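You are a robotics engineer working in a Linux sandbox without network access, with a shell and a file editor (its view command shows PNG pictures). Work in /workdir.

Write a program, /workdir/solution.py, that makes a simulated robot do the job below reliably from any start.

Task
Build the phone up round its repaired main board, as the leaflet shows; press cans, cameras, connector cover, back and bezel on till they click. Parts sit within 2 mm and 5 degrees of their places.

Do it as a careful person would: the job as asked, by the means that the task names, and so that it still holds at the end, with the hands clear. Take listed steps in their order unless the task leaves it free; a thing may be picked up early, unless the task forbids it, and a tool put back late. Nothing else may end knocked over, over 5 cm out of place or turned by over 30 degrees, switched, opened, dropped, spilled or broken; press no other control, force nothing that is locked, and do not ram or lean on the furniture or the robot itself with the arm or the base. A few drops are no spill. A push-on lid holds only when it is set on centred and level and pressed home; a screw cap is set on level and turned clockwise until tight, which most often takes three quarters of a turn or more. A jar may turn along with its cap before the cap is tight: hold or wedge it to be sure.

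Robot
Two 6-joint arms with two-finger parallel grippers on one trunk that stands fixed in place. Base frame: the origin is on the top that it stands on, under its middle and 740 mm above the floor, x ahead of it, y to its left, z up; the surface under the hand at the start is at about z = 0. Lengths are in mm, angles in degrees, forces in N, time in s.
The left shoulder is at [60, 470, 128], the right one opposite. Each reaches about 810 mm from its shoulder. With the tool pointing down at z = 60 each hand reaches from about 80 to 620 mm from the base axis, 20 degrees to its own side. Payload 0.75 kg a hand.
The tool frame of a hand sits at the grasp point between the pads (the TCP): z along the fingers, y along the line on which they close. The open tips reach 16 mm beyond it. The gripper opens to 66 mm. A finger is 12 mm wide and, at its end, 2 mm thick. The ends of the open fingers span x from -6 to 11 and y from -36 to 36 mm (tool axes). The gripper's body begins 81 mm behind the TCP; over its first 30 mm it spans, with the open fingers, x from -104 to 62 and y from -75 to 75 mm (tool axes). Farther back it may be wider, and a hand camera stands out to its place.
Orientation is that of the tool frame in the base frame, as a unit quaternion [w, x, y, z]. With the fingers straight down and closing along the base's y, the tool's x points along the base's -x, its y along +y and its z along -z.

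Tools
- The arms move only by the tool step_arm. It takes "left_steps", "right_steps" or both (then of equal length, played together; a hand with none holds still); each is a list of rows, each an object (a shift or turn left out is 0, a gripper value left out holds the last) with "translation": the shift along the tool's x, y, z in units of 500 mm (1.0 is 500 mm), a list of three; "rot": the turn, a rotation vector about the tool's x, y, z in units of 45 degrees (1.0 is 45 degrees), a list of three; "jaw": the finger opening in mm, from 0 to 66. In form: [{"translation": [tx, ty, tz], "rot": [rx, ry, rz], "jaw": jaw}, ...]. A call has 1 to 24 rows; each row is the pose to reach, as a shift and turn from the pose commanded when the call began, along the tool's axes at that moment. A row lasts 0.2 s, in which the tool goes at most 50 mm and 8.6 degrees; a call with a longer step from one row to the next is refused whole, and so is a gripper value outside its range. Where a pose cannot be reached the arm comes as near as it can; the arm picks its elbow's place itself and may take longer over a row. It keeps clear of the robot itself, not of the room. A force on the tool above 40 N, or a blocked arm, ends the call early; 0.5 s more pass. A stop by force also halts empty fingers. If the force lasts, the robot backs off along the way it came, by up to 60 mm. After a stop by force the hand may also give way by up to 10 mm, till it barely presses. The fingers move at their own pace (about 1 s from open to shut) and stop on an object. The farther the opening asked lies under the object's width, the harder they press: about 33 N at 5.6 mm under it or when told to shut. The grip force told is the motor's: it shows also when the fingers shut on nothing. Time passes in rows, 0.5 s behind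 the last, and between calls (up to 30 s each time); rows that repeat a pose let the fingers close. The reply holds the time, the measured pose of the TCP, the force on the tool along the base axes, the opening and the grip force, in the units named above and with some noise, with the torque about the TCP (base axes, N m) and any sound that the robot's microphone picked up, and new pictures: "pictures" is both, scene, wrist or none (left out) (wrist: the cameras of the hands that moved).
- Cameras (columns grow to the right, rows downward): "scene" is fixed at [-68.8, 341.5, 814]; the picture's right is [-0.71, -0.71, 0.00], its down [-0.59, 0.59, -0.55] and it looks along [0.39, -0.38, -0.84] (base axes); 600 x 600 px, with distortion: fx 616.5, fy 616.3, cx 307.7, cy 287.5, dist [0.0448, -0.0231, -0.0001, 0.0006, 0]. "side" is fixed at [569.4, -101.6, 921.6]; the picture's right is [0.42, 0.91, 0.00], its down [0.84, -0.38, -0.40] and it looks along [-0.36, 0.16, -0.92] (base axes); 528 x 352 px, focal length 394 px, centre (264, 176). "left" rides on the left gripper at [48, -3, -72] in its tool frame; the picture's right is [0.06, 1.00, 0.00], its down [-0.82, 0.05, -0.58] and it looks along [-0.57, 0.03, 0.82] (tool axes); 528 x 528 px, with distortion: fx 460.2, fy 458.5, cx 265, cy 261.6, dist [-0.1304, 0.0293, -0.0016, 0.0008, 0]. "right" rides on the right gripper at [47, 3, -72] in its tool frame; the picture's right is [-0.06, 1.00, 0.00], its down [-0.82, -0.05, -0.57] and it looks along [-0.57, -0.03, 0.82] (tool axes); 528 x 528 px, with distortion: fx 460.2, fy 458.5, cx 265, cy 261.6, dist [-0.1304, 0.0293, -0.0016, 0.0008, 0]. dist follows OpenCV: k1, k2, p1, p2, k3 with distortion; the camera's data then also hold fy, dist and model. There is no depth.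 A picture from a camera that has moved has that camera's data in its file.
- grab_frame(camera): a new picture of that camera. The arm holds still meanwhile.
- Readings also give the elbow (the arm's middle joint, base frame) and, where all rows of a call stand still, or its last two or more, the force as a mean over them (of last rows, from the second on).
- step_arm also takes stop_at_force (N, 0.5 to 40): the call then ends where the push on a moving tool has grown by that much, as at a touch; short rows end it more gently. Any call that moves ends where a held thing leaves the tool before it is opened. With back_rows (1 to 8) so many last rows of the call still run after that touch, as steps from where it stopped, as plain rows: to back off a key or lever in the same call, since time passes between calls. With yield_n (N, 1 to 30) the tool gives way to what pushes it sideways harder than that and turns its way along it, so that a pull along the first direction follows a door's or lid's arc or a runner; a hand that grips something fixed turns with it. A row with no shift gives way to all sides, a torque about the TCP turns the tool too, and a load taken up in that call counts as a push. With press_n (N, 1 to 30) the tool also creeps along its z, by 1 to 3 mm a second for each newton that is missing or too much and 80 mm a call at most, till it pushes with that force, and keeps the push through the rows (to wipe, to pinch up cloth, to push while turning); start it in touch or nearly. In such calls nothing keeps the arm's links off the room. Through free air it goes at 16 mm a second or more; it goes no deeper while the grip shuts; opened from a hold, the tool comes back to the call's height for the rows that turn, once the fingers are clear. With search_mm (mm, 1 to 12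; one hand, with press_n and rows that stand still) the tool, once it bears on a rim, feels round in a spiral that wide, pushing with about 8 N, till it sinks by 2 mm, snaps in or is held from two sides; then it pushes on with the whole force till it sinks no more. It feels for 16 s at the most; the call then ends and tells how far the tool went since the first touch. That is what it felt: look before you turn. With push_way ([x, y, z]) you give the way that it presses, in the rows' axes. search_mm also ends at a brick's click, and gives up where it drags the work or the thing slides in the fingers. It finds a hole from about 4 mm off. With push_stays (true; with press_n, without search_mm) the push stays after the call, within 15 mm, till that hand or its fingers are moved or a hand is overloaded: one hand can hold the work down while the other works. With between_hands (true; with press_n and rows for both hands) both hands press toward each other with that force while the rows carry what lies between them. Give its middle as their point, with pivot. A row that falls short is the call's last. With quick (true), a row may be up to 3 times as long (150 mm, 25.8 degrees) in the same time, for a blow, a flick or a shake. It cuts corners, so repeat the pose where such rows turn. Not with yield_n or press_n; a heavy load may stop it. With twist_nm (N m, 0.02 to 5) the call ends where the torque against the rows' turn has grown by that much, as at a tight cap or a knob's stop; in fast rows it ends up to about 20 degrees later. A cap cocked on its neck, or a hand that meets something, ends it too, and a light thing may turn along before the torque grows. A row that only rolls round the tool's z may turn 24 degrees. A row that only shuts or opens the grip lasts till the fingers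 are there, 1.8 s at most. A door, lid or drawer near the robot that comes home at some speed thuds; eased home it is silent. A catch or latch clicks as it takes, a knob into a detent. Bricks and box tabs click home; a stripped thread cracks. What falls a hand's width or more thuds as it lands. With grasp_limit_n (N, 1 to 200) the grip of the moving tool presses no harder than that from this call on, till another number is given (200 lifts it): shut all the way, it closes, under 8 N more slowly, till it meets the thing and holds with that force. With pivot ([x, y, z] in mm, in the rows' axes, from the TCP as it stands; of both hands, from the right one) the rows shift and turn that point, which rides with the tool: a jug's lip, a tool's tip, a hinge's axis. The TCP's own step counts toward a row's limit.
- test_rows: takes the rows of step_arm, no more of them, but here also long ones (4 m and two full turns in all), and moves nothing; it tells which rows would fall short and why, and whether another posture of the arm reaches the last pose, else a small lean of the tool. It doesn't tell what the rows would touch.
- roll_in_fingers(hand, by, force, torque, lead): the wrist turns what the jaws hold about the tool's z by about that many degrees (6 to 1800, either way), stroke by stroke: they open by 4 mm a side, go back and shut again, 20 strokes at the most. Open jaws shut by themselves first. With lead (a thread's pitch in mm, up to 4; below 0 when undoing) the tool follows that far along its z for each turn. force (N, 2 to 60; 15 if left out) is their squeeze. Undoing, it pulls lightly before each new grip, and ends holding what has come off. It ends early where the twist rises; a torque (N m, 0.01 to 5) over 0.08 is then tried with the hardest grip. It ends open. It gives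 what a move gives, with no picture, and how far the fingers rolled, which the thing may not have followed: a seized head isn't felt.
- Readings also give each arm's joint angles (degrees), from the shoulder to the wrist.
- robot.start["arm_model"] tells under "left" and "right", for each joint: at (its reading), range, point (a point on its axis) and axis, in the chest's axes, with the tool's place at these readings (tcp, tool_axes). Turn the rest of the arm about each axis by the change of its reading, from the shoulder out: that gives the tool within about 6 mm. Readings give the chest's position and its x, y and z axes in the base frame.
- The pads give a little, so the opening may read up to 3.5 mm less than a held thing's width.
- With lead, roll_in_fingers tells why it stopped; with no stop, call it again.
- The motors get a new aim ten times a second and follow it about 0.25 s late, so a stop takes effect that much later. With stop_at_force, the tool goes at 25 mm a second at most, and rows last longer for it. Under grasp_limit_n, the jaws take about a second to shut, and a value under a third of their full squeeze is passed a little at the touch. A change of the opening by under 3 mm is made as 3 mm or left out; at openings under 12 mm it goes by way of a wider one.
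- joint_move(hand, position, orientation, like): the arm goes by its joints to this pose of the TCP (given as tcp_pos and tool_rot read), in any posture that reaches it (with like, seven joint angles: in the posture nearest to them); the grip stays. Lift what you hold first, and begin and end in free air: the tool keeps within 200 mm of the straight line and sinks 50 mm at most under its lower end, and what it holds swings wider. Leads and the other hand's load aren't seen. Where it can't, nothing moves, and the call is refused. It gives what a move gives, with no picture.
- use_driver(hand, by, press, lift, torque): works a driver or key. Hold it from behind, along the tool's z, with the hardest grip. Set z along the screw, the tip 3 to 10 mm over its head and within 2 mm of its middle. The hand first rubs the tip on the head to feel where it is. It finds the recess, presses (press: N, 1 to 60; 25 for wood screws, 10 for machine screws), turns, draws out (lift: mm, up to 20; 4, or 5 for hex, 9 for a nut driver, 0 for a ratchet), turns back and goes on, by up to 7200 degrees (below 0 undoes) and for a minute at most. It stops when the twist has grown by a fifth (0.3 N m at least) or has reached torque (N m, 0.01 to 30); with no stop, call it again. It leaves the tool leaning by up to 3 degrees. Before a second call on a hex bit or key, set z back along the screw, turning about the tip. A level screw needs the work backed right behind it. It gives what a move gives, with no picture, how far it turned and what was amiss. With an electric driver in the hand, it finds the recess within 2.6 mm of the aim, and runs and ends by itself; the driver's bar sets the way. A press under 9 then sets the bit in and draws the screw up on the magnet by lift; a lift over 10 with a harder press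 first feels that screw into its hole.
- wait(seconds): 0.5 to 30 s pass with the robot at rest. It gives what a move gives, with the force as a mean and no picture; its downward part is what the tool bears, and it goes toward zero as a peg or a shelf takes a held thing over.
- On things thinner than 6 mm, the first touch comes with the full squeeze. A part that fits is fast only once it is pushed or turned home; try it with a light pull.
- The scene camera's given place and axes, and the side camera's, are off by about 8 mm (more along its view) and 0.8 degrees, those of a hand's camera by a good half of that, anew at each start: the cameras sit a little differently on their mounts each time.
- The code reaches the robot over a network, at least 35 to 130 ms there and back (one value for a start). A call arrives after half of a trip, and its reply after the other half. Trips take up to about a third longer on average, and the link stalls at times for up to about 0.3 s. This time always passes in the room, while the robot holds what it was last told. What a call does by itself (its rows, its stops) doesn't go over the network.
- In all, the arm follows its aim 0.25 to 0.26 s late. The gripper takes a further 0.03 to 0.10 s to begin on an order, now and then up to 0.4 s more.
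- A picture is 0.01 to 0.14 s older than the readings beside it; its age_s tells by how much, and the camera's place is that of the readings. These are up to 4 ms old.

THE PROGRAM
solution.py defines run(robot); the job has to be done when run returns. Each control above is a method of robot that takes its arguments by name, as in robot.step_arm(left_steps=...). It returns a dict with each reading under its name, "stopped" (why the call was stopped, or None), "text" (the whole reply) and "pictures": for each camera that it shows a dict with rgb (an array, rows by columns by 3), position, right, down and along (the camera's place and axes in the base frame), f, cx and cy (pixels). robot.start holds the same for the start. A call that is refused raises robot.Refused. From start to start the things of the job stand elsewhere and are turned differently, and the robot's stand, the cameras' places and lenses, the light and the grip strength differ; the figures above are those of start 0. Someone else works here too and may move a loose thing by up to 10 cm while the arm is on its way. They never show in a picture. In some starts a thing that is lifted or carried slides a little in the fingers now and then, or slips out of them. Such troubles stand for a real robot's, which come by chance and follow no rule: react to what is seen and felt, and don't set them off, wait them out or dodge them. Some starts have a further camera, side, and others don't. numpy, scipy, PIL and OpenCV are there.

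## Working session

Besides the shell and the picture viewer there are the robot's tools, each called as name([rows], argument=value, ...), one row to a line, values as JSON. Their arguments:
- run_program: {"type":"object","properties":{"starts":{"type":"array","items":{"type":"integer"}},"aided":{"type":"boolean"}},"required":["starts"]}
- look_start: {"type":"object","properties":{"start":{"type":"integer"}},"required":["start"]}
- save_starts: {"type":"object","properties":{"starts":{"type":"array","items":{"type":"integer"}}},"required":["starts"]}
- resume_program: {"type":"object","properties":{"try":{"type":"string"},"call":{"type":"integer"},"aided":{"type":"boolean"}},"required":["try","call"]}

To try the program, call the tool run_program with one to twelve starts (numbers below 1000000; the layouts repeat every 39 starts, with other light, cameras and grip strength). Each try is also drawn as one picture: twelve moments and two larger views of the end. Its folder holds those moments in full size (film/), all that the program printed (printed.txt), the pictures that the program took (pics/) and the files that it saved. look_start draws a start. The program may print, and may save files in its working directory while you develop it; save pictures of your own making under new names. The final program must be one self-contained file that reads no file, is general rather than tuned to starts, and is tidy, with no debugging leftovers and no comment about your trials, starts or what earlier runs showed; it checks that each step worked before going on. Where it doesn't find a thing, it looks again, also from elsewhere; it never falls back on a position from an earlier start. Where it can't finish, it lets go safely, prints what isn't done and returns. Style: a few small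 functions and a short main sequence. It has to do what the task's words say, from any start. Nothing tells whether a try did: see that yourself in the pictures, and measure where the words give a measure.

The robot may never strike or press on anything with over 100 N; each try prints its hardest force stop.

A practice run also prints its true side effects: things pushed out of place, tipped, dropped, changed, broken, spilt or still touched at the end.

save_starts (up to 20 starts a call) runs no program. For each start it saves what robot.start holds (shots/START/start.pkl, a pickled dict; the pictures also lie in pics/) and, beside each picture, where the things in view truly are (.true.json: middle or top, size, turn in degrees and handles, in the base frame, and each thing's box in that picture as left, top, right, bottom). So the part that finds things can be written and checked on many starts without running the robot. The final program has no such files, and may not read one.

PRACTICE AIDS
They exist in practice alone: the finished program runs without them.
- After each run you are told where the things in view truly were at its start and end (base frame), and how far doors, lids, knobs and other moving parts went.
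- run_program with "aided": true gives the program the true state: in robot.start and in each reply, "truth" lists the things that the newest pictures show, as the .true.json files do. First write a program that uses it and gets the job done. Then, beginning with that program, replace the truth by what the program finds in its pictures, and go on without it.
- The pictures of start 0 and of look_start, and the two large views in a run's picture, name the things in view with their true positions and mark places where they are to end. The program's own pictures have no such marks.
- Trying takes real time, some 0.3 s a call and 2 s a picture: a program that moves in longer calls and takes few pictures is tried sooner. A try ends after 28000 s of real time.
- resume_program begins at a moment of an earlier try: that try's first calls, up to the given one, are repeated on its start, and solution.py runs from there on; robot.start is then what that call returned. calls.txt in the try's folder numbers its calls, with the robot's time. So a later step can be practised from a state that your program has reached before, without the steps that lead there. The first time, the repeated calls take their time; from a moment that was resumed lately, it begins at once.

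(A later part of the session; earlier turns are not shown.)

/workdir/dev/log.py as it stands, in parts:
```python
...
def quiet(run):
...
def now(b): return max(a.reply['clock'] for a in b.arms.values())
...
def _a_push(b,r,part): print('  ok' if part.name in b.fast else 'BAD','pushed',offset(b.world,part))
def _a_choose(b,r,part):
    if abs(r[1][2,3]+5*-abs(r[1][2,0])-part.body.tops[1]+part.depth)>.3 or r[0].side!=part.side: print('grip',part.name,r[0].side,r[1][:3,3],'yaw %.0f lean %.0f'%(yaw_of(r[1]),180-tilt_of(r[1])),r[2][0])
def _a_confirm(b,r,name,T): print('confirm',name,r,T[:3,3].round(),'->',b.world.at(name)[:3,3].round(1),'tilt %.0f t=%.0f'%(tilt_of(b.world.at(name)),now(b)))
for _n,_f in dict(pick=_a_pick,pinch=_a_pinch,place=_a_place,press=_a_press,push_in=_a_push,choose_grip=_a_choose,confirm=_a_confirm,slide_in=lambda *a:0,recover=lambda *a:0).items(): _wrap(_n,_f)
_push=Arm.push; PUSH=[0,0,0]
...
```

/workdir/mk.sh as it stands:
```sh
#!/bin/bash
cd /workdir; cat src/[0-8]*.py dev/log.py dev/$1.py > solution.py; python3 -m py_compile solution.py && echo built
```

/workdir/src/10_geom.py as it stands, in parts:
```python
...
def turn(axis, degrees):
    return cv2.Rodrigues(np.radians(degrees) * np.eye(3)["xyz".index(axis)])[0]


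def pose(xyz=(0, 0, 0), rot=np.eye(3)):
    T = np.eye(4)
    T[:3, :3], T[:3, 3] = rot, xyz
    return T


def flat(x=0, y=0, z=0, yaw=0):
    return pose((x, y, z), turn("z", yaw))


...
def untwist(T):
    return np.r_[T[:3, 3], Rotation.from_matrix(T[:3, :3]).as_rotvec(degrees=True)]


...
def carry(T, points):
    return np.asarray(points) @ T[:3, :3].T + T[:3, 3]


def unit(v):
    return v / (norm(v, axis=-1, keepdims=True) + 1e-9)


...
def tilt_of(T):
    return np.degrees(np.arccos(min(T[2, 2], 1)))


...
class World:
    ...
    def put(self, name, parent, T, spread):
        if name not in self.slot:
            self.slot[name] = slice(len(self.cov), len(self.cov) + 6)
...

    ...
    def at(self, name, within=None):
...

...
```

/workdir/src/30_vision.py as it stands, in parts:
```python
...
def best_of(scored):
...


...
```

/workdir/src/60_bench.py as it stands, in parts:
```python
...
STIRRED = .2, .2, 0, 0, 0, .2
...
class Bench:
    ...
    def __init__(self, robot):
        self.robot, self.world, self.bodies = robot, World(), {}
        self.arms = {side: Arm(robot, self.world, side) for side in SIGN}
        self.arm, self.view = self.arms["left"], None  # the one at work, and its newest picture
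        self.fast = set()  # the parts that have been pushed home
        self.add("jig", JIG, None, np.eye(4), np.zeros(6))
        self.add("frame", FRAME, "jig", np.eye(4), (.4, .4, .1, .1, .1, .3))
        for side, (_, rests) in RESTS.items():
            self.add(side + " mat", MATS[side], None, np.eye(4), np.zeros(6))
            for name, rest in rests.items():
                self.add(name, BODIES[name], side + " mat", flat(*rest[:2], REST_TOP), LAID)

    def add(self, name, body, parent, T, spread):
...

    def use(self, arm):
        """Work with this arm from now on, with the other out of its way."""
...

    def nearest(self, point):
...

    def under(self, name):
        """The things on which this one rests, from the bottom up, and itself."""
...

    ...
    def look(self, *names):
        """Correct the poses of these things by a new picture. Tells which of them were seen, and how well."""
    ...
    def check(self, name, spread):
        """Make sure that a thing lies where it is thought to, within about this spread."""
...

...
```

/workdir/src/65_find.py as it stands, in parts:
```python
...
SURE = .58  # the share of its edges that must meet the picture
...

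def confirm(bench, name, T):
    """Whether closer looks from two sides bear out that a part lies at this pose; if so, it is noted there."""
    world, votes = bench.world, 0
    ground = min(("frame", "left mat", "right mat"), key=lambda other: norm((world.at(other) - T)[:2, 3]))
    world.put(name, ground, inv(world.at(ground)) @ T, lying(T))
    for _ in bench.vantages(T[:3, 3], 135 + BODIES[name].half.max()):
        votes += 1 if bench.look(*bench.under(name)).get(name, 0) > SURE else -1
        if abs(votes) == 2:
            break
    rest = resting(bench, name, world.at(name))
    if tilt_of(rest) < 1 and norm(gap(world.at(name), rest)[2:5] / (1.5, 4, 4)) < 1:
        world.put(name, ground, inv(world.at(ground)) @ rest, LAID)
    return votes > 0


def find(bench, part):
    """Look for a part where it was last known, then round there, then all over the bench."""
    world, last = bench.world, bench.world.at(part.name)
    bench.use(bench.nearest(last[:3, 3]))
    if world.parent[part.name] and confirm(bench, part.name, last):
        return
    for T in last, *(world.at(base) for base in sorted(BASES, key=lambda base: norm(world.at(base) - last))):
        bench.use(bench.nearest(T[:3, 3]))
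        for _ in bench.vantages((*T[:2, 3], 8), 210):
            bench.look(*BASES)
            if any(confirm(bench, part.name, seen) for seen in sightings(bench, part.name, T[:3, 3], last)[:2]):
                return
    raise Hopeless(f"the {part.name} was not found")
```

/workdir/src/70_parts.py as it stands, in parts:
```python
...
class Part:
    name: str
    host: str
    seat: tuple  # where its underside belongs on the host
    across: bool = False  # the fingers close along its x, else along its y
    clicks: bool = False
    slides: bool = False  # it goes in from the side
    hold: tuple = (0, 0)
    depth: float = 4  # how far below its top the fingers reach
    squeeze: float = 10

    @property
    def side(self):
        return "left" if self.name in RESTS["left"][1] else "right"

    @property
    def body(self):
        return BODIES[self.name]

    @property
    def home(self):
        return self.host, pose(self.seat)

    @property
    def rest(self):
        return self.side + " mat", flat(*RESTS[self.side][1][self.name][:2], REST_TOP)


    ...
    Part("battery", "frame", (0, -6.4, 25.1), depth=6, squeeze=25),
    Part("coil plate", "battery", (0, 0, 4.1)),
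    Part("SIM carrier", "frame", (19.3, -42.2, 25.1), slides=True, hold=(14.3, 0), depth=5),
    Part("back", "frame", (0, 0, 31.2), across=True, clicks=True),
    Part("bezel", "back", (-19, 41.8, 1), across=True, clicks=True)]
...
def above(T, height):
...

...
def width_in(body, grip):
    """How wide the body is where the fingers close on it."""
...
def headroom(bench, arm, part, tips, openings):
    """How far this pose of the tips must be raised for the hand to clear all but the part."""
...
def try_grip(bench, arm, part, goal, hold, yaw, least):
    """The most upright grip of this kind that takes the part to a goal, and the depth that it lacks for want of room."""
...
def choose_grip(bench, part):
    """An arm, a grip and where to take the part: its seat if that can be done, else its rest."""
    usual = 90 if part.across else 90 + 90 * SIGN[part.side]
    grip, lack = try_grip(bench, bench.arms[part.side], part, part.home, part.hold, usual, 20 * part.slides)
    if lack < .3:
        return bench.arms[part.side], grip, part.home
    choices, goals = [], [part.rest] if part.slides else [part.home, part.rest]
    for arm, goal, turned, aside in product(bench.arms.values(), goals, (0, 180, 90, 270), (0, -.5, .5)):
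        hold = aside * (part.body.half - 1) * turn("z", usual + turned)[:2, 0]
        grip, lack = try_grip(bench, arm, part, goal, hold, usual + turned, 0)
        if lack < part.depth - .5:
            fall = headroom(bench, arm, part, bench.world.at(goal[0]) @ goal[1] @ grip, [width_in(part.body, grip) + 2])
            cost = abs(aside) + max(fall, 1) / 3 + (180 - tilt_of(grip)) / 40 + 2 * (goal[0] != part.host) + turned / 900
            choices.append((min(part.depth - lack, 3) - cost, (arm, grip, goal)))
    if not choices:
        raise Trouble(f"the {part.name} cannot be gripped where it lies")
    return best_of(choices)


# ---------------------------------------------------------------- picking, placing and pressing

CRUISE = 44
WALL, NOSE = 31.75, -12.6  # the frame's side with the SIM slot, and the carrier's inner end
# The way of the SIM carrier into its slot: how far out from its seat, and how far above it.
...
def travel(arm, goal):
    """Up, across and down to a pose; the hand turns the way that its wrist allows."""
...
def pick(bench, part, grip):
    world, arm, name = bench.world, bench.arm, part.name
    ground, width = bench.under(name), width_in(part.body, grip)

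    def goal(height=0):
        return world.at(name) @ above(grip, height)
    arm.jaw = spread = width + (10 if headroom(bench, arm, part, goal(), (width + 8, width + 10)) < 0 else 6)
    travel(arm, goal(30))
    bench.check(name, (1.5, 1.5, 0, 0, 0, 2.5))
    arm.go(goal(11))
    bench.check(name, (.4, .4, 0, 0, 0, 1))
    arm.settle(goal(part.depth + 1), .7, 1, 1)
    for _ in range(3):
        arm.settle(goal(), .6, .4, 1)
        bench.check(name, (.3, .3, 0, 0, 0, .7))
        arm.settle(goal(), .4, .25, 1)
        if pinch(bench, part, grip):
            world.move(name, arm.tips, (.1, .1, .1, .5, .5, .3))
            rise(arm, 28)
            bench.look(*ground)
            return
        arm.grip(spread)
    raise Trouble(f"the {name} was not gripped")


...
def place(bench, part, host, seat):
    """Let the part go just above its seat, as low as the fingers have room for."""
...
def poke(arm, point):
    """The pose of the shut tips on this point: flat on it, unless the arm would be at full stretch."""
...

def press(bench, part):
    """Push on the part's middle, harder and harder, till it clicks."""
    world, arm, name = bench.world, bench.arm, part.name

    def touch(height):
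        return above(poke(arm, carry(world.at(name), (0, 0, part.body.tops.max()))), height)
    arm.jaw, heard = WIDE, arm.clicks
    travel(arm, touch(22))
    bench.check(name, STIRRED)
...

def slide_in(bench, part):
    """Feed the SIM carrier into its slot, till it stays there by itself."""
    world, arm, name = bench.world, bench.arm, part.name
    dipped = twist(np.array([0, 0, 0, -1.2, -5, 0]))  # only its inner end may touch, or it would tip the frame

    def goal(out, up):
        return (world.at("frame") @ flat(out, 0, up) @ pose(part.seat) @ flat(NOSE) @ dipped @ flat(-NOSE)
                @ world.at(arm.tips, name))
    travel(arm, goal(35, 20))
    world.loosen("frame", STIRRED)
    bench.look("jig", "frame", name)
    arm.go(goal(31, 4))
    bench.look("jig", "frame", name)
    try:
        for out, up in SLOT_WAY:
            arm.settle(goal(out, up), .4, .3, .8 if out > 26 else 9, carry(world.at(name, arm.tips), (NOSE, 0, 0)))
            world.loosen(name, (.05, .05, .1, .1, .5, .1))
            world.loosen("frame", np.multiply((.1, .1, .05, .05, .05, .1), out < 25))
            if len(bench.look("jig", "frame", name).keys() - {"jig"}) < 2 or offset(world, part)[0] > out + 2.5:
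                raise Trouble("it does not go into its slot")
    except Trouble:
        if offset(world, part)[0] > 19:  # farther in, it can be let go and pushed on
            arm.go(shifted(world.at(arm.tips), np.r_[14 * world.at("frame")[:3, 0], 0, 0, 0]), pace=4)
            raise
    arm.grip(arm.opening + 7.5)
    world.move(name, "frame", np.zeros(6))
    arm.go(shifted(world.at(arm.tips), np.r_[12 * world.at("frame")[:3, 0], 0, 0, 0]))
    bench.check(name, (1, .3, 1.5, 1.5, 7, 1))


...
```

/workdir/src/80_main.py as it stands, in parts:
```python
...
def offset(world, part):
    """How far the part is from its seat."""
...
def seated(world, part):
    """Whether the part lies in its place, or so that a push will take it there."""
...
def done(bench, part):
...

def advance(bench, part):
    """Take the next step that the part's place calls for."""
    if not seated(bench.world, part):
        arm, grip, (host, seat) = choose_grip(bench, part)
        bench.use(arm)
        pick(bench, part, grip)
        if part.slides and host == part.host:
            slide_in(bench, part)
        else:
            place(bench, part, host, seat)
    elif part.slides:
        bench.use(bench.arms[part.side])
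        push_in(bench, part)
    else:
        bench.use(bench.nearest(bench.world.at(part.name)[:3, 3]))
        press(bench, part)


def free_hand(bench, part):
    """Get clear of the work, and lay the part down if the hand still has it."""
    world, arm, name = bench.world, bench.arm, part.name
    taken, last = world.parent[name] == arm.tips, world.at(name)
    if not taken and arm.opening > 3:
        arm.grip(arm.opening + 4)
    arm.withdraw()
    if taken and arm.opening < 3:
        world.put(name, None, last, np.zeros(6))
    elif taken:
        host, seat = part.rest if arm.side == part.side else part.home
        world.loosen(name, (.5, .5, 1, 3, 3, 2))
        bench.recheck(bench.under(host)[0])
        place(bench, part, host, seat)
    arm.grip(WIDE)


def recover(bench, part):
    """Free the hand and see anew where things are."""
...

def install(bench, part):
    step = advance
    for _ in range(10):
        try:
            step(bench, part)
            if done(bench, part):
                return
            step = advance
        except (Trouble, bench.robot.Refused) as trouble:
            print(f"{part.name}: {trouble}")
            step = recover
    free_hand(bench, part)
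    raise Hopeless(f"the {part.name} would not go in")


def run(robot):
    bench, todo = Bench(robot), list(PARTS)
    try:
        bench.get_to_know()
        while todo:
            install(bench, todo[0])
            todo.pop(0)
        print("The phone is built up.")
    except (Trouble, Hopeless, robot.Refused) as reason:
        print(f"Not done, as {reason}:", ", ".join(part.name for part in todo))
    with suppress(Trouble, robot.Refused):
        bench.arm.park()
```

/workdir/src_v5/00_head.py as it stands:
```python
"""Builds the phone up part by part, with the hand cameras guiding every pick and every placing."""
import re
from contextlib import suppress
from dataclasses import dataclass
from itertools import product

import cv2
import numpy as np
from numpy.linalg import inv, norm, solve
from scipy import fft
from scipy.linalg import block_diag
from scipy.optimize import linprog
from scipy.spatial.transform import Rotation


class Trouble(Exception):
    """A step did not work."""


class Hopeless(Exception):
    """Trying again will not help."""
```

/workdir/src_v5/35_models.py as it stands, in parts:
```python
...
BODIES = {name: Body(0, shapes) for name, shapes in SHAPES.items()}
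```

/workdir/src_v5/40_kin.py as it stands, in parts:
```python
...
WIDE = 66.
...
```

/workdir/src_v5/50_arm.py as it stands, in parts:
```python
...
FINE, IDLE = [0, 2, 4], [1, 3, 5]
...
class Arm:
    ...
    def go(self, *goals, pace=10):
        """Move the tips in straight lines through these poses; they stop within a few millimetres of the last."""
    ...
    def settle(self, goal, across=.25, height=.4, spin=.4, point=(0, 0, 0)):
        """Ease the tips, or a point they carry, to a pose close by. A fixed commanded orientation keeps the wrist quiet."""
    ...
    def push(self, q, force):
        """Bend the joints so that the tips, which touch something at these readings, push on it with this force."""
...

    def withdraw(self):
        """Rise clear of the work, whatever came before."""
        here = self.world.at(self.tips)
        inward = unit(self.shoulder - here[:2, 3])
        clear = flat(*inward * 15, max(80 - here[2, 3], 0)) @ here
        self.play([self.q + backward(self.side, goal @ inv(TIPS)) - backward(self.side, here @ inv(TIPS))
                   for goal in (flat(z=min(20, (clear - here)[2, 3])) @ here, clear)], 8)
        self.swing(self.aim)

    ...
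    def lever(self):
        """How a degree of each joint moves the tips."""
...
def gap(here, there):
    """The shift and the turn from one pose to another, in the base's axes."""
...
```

```bash
cd /workdir && python3 - <<'E'
def sub(f,a,b,n=1):
    s=open(f).read(); assert s.count(a)>=1,(f,a); assert n==0 or s.count(a)==n,(f,a,s.count(a)); open(f,'w').write(s.replace(a,b))
f='src/50_arm.py'
sub(f,'''    def withdraw(self):
''','''    def rub(self, way):
        """Creep this way with the tips, bearing lightly on what lies under them."""
        q, start, shift = self.q, self.world.at(self.tips), np.zeros(3)
        joints = np.eye(6)[:, FINE] @ inv(self.lever()[:3, FINE])
        for _ in range(int(10 + norm(way))):
            self.push(q + joints @ shift, np.array([0, 0, -4]))
            moved = gap(start, self.world.at(self.tips))
            miss = way[:2] - moved[:2]
            if norm(miss) < .4:
                break
            shift = np.r_[shift[:2] + unit(miss) * min(.6 * norm(miss) + .2, 2), moved[2]]

    def withdraw(self):
''')
f='src/70_parts.py'
s=open(f).read()
a=s.index('def press(bench, part):'); b=s.index('def slide_in(')
s=s[:a]+'''@contextmanager
def tips_on(bench, part, spread):
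    """Bring the shut tips down on the part's middle; afterwards rise, and note a click or see where the part lies."""
    world, name = bench.world, part.name
    arm = bench.use(bench.nearest(world.at(name)[:3, 3]))

    def touch(height):
        return above(poke(arm, carry(world.at(name), (0, 0, part.body.tops.max()))), height)
    arm.jaw, heard = WIDE, arm.clicks
    travel(arm, touch(22))
    bench.check(name, STIRRED)
    arm.go(touch(12))
    bench.look(*bench.under(name))
    arm.grip(0, 6)
    arm.settle(touch(3), .7, 1, 2)
    arm.settle(touch(.7), .4, .4, 2)
    try:
        yield arm
        arm.push(arm.q, np.zeros(3))
        arm.go(touch(25), pace=8)
    finally:
        if arm.clicks > heard and part.clicks:
            bench.fast.add(name)
            world.put(name, *part.home, STIRRED)
    arm.grip(WIDE)
    if name not in bench.fast:
        bench.check(name, spread)


def press(bench, part):
    """Push on the part, harder and harder, till it clicks."""
    with tips_on(bench, part, (.7, .7, .5, 1.5, 1.5, 1.5)) as arm:
        q, heard = arm.q, arm.clicks
        for force in range(4, 33, 4):
            arm.push(q, np.array([0, 0, -force]))
            if arm.clicks > heard or norm(arm.reply[arm.side + "_force"]) > 33:
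                break


def drag(bench, part):
    """Slide a plate to its seat under the fingertips, as its edges are too low to be gripped there."""
    world = bench.world
    with tips_on(bench, part, (1.5, 1.5, 1, 2, 2, 2)) as arm:
        arm.rub(gap(world.at(part.name), world.at(part.host) @ pose(part.seat))[:2])
        world.put(part.name, part.host, flat(*part.seat, offset(world, part)[5]), np.zeros(6))


'''+s[b:]
open(f,'w').write(s)
sub(f,'''    Part("coil plate", "battery", (0, 0, 4.1)),''','''    Part("coil plate", "battery", (0, 0, 4.1), depth=7.5),''')
sub(f,'''(0, 0, 31.2), across=True, clicks=True),''','''(0, 0, 31.2), across=True, clicks=True, depth=7.5),''')
sub(f,'''hold=(14.3, 0), depth=5),''','''hold=(14.3, 0), depth=5, sure=.7),''')
sub(f,'''    squeeze: float = 10
''','''    squeeze: float = 10
    sure: float = SURE  # more, if something else on the bench looks much like it
''')
s=open(f).read()
a=s.index('    choices, goals = [],'); b=s.index('# ---------------------------------------------------------------- picking')
s=s[:a]+'''    choices, goals = [], [part.rest] if part.slides else [part.home, part.rest]
    for arm, goal, turned, aside in product(bench.arms.values(), goals, (0, 180, 90, 270), (0, -.4, .4, -.75, .75)):
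        hold = aside * (part.body.half - 1) * turn("z", usual + turned)[:2, 0]
        grip, lack = try_grip(bench, arm, part, goal, hold, usual + turned, 0)
        depth, kind = part.depth - lack, (part.name, turned % 180, (hold > 0).tobytes(), abs(aside))
        if depth > .5:
            fall = headroom(bench, arm, part, bench.world.at(goal[0]) @ goal[1] @ grip, [width_in(part.body, grip) + 2])
            cost = max(fall - depth, -3) / 3 + (180 - tilt_of(grip)) / 40 + 2 * (goal[0] != part.host) + turned / 900
            choices.append((min(depth, 3) - 2 * aside ** 2 - cost - bench.tried.count(kind) / 2, (kind, arm, grip, goal)))
    if not choices:
        raise Trouble(f"the {part.name} cannot be gripped where it lies")
    kind, *choice = best_of(choices)
    bench.tried.append(kind)
    return choice


'''+s[b:]
s=s.replace('(part.name, turned % 180, (hold > 0).tobytes(), abs(aside))','(part.name, turned % 180, *hold.round())')
open(f,'w').write(s)
sub('src/60_bench.py','''        self.fast = set()  # the parts that have been pushed home
''','''        self.fast = set()  # the parts that have been pushed home
        self.tried = []  # the unusual grips that have been used
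''')
sub('src/00_head.py','from contextlib import suppress','from contextlib import contextmanager, suppress')
f='src/65_find.py'
sub(f,'''def confirm(bench, name, T):
''','''def confirm(bench, part, T):
''')
sub(f,'''    world, votes = bench.world, 0
''','''    world, name, votes = bench.world, part.name, 0
''')
sub(f,'135 + BODIES[name].half.max()','135 + part.body.half.max()')
sub(f,'.get(name, 0) > SURE else','.get(name, 0) > part.sure else')
sub(f,'confirm(bench, part.name,','confirm(bench, part,',2)
f='src/80_main.py'
s=open(f).read()
a=s.index('def advance(bench, part):'); b=s.index('def free_hand(')
s=s[:a]+'''def fetch(bench, part):
    """Pick the part up and bring it to its seat, or first to its rest for a better grip."""
    arm, grip, (host, seat) = choose_grip(bench, part)
    bench.use(arm)
    pick(bench, part, grip)
    if part.slides and host == part.host:
        slide_in(bench, part)
    else:
        place(bench, part, host, seat)


def next_step(bench, part, taken):
    """The step that the part's place calls for; if that has not helped three times running, it is fetched anew."""
    off = offset(bench.world, part)
    if seated(bench.world, part):
        step = push_in if part.slides else press
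    elif part.body.tops.max() < 1.2 and 1 < norm(off[:2]) < 15 and off[2] > -.8 and np.abs(off[3:]).max() < 6:
        step = drag
    else:
        step = fetch
    return fetch if taken[-3:] == [step] * 3 and not part.slides else step


'''+s[b:]
a=s.index('def install(bench, part):'); b=s.index('def run(')
s=s[:a]+'''def install(bench, part):
    taken, astray = [], False
    for _ in range(16):
        try:
            if astray:
                recover(bench, part)
            astray = False
            if not done(bench, part):
                taken.append(next_step(bench, part, taken))
                taken[-1](bench, part)
            if done(bench, part):
                return
        except (Trouble, bench.robot.Refused) as trouble:
            print(f"{part.name}: {trouble}")
            astray = True
    free_hand(bench, part)
    raise Hopeless(f"the {part.name} would not go in")


'''+s[b:]
open(f,'w').write(s)
sub('src/70_parts.py','''    world, arm, name = bench.world, bench.arm, part.name
    line = pose(''','''    world, arm, name = bench.world, bench.use(bench.arms[part.side]), part.name
    line = pose(''')
f='dev/log.py'
sub(f,"def _a_confirm(b,r,name,T): print(","def _a_drag(b,r,part): print('  ok' if seated(b.world,part) else 'BAD','dragged',part.name,b.arm.side,offset(b.world,part))\ndef _a_confirm(b,r,part,T): name=part.name; print(")
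sub(f,"confirm=_a_confirm,","confirm=_a_confirm,drag=_a_drag,")
sub(f,"> .3 or r[0].side" if False else "def _a_choose(b,r,part):","def _a_choose(b,r,part):")
E
cat > dev/e33.py <<'E'
PARTS=[p for p in PARTS if p.name in ('battery','coil plate','back')]
KEY={'battery':'battery','coil plate':'coil','SIM carrier':'sim card','back':'phone back','bezel':'bezel'}
def true(b,name):
    r=b.robot.grab_frame(camera='scene')
    return [(t['centre'],t['yaw'],t['tilt']) for t in r.get('truth',[]) if KEY[name] in t['name']]
def _a_drag2(f):
    def g(b,part):
        o=offset(b.world,part); t=now(b); f(b,part); print('drag',part.name,b.arm.side,o,'->',offset(b.world,part),'t=%.0f-%.0f'%(t,now(b)))
    return g
drag=_a_drag2(drag)
_install=install; RNG=[0]
def install(b,part):
    g=RNG[0]
    if part.name!='battery':
        a=g.uniform(0,6.28); r=g.uniform(2.5,11); d=flat(r*np.cos(a),r*np.sin(a),0,g.uniform(-3,3))
        arm,grip,_=choose_grip(b,part); b.use(arm); pick(b,part,grip)
        try: place(b,part,part.host,pose(part.seat)@d@flat(z=1.2 if part.name!='back' else .2))
        except Trouble as e: print(e); recover(b,part)
        print('SET',part.name,untwist(d),offset(b.world,part),true(b,part.name))
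    _install(b,part); print('DONE',part.name,'t=%.0f'%now(b),true(b,part.name))
_run=run
def run(robot):
    RNG[0]=np.random.default_rng(int(abs(sum(robot.start['left_tcp_pos']))*10)+int(robot.start['pictures']['scene']['rgb'].sum()))
    _run(robot)
run=quiet(run)
E
./mk.sh e33; cat src/80_main.py | sed -n 25,125p
```

```text
built
    return part.name in bench.fast if part.clicks or part.slides else seated(bench.world, part)


def fetch(bench, part):
    """Pick the part up and bring it to its seat, or first to its rest for a better grip."""
    arm, grip, (host, seat) = choose_grip(bench, part)
    bench.use(arm)
    pick(bench, part, grip)
    if part.slides and host == part.host:
        slide_in(bench, part)
    else:
        place(bench, part, host, seat)


def next_step(bench, part, taken):
    """The step that the part's place calls for; if that has not helped three times running, it is fetched anew."""
    off = offset(bench.world, part)
    if seated(bench.world, part):
        step = push_in if part.slides else press
    elif part.body.tops.max() < 1.2 and 1 < norm(off[:2]) < 15 and off[2] > -.8 and np.abs(off[3:]).max() < 6:
        step = drag
    else:
        step = fetch
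    return fetch if taken[-3:] == [step] * 3 and not part.slides else step


def free_hand(bench, part):
    """Get clear of the work, and lay the part down if the hand still has it."""
    world, arm, name = bench.world, bench.arm, part.name
    taken, last = world.parent[name] == arm.tips, world.at(name)
    if not taken and arm.opening > 3:
        arm.grip(arm.opening + 4)
    arm.withdraw()
    if taken and arm.opening < 3:
        world.put(name, None, last, np.zeros(6))
    elif taken:
        host, seat = part.rest if arm.side == part.side else part.home
        world.loosen(name, (.5, .5, 1, 3, 3, 2))
        bench.recheck(bench.under(host)[0])
        place(bench, part, host, seat)
    arm.grip(WIDE)


def recover(bench, part):
    """Free the hand and see anew where things are."""
    free_hand(bench, part)
    bench.recheck("jig")
    bench.world.loosen("frame", (.7, .7, 0, 0, 0, .7))
    for _ in bench.vantages(bench.world.at("frame")[:3, 3] + (0, 0, 25), 190):
        if "frame" not in bench.look("jig", "frame"):
            bench.world.loosen("frame", (2, 2, 2, 1.5, 1.5, 2))
    if part.name not in bench.fast and not hidden(bench.world, part):
        bench.use(bench.arms[part.side])
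        bench.recheck(part.side + " mat")
        find(bench, part)


def install(bench, part):
    taken, astray = [], False
    for _ in range(16):
        try:
            if astray:
                recover(bench, part)
            astray = False
            if not done(bench, part):
                taken.append(next_step(bench, part, taken))
                taken[-1](bench, part)
            if done(bench, part):
                return
        except (Trouble, bench.robot.Refused) as trouble:
            print(f"{part.name}: {trouble}")
            astray = True
    free_hand(bench, part)
    raise Hopeless(f"the {part.name} would not go in")


def run(robot):
    bench, todo = Bench(robot), list(PARTS)
    try:
        bench.get_to_know()
        while todo:
            install(bench, todo[0])
            todo.pop(0)
        print("The phone is built up.")
    except (Trouble, Hopeless, robot.Refused) as reason:
        print(f"Not done, as {reason}:", ", ".join(part.name for part in todo))
    with suppress(Trouble, robot.Refused):
        bench.arm.park()
```

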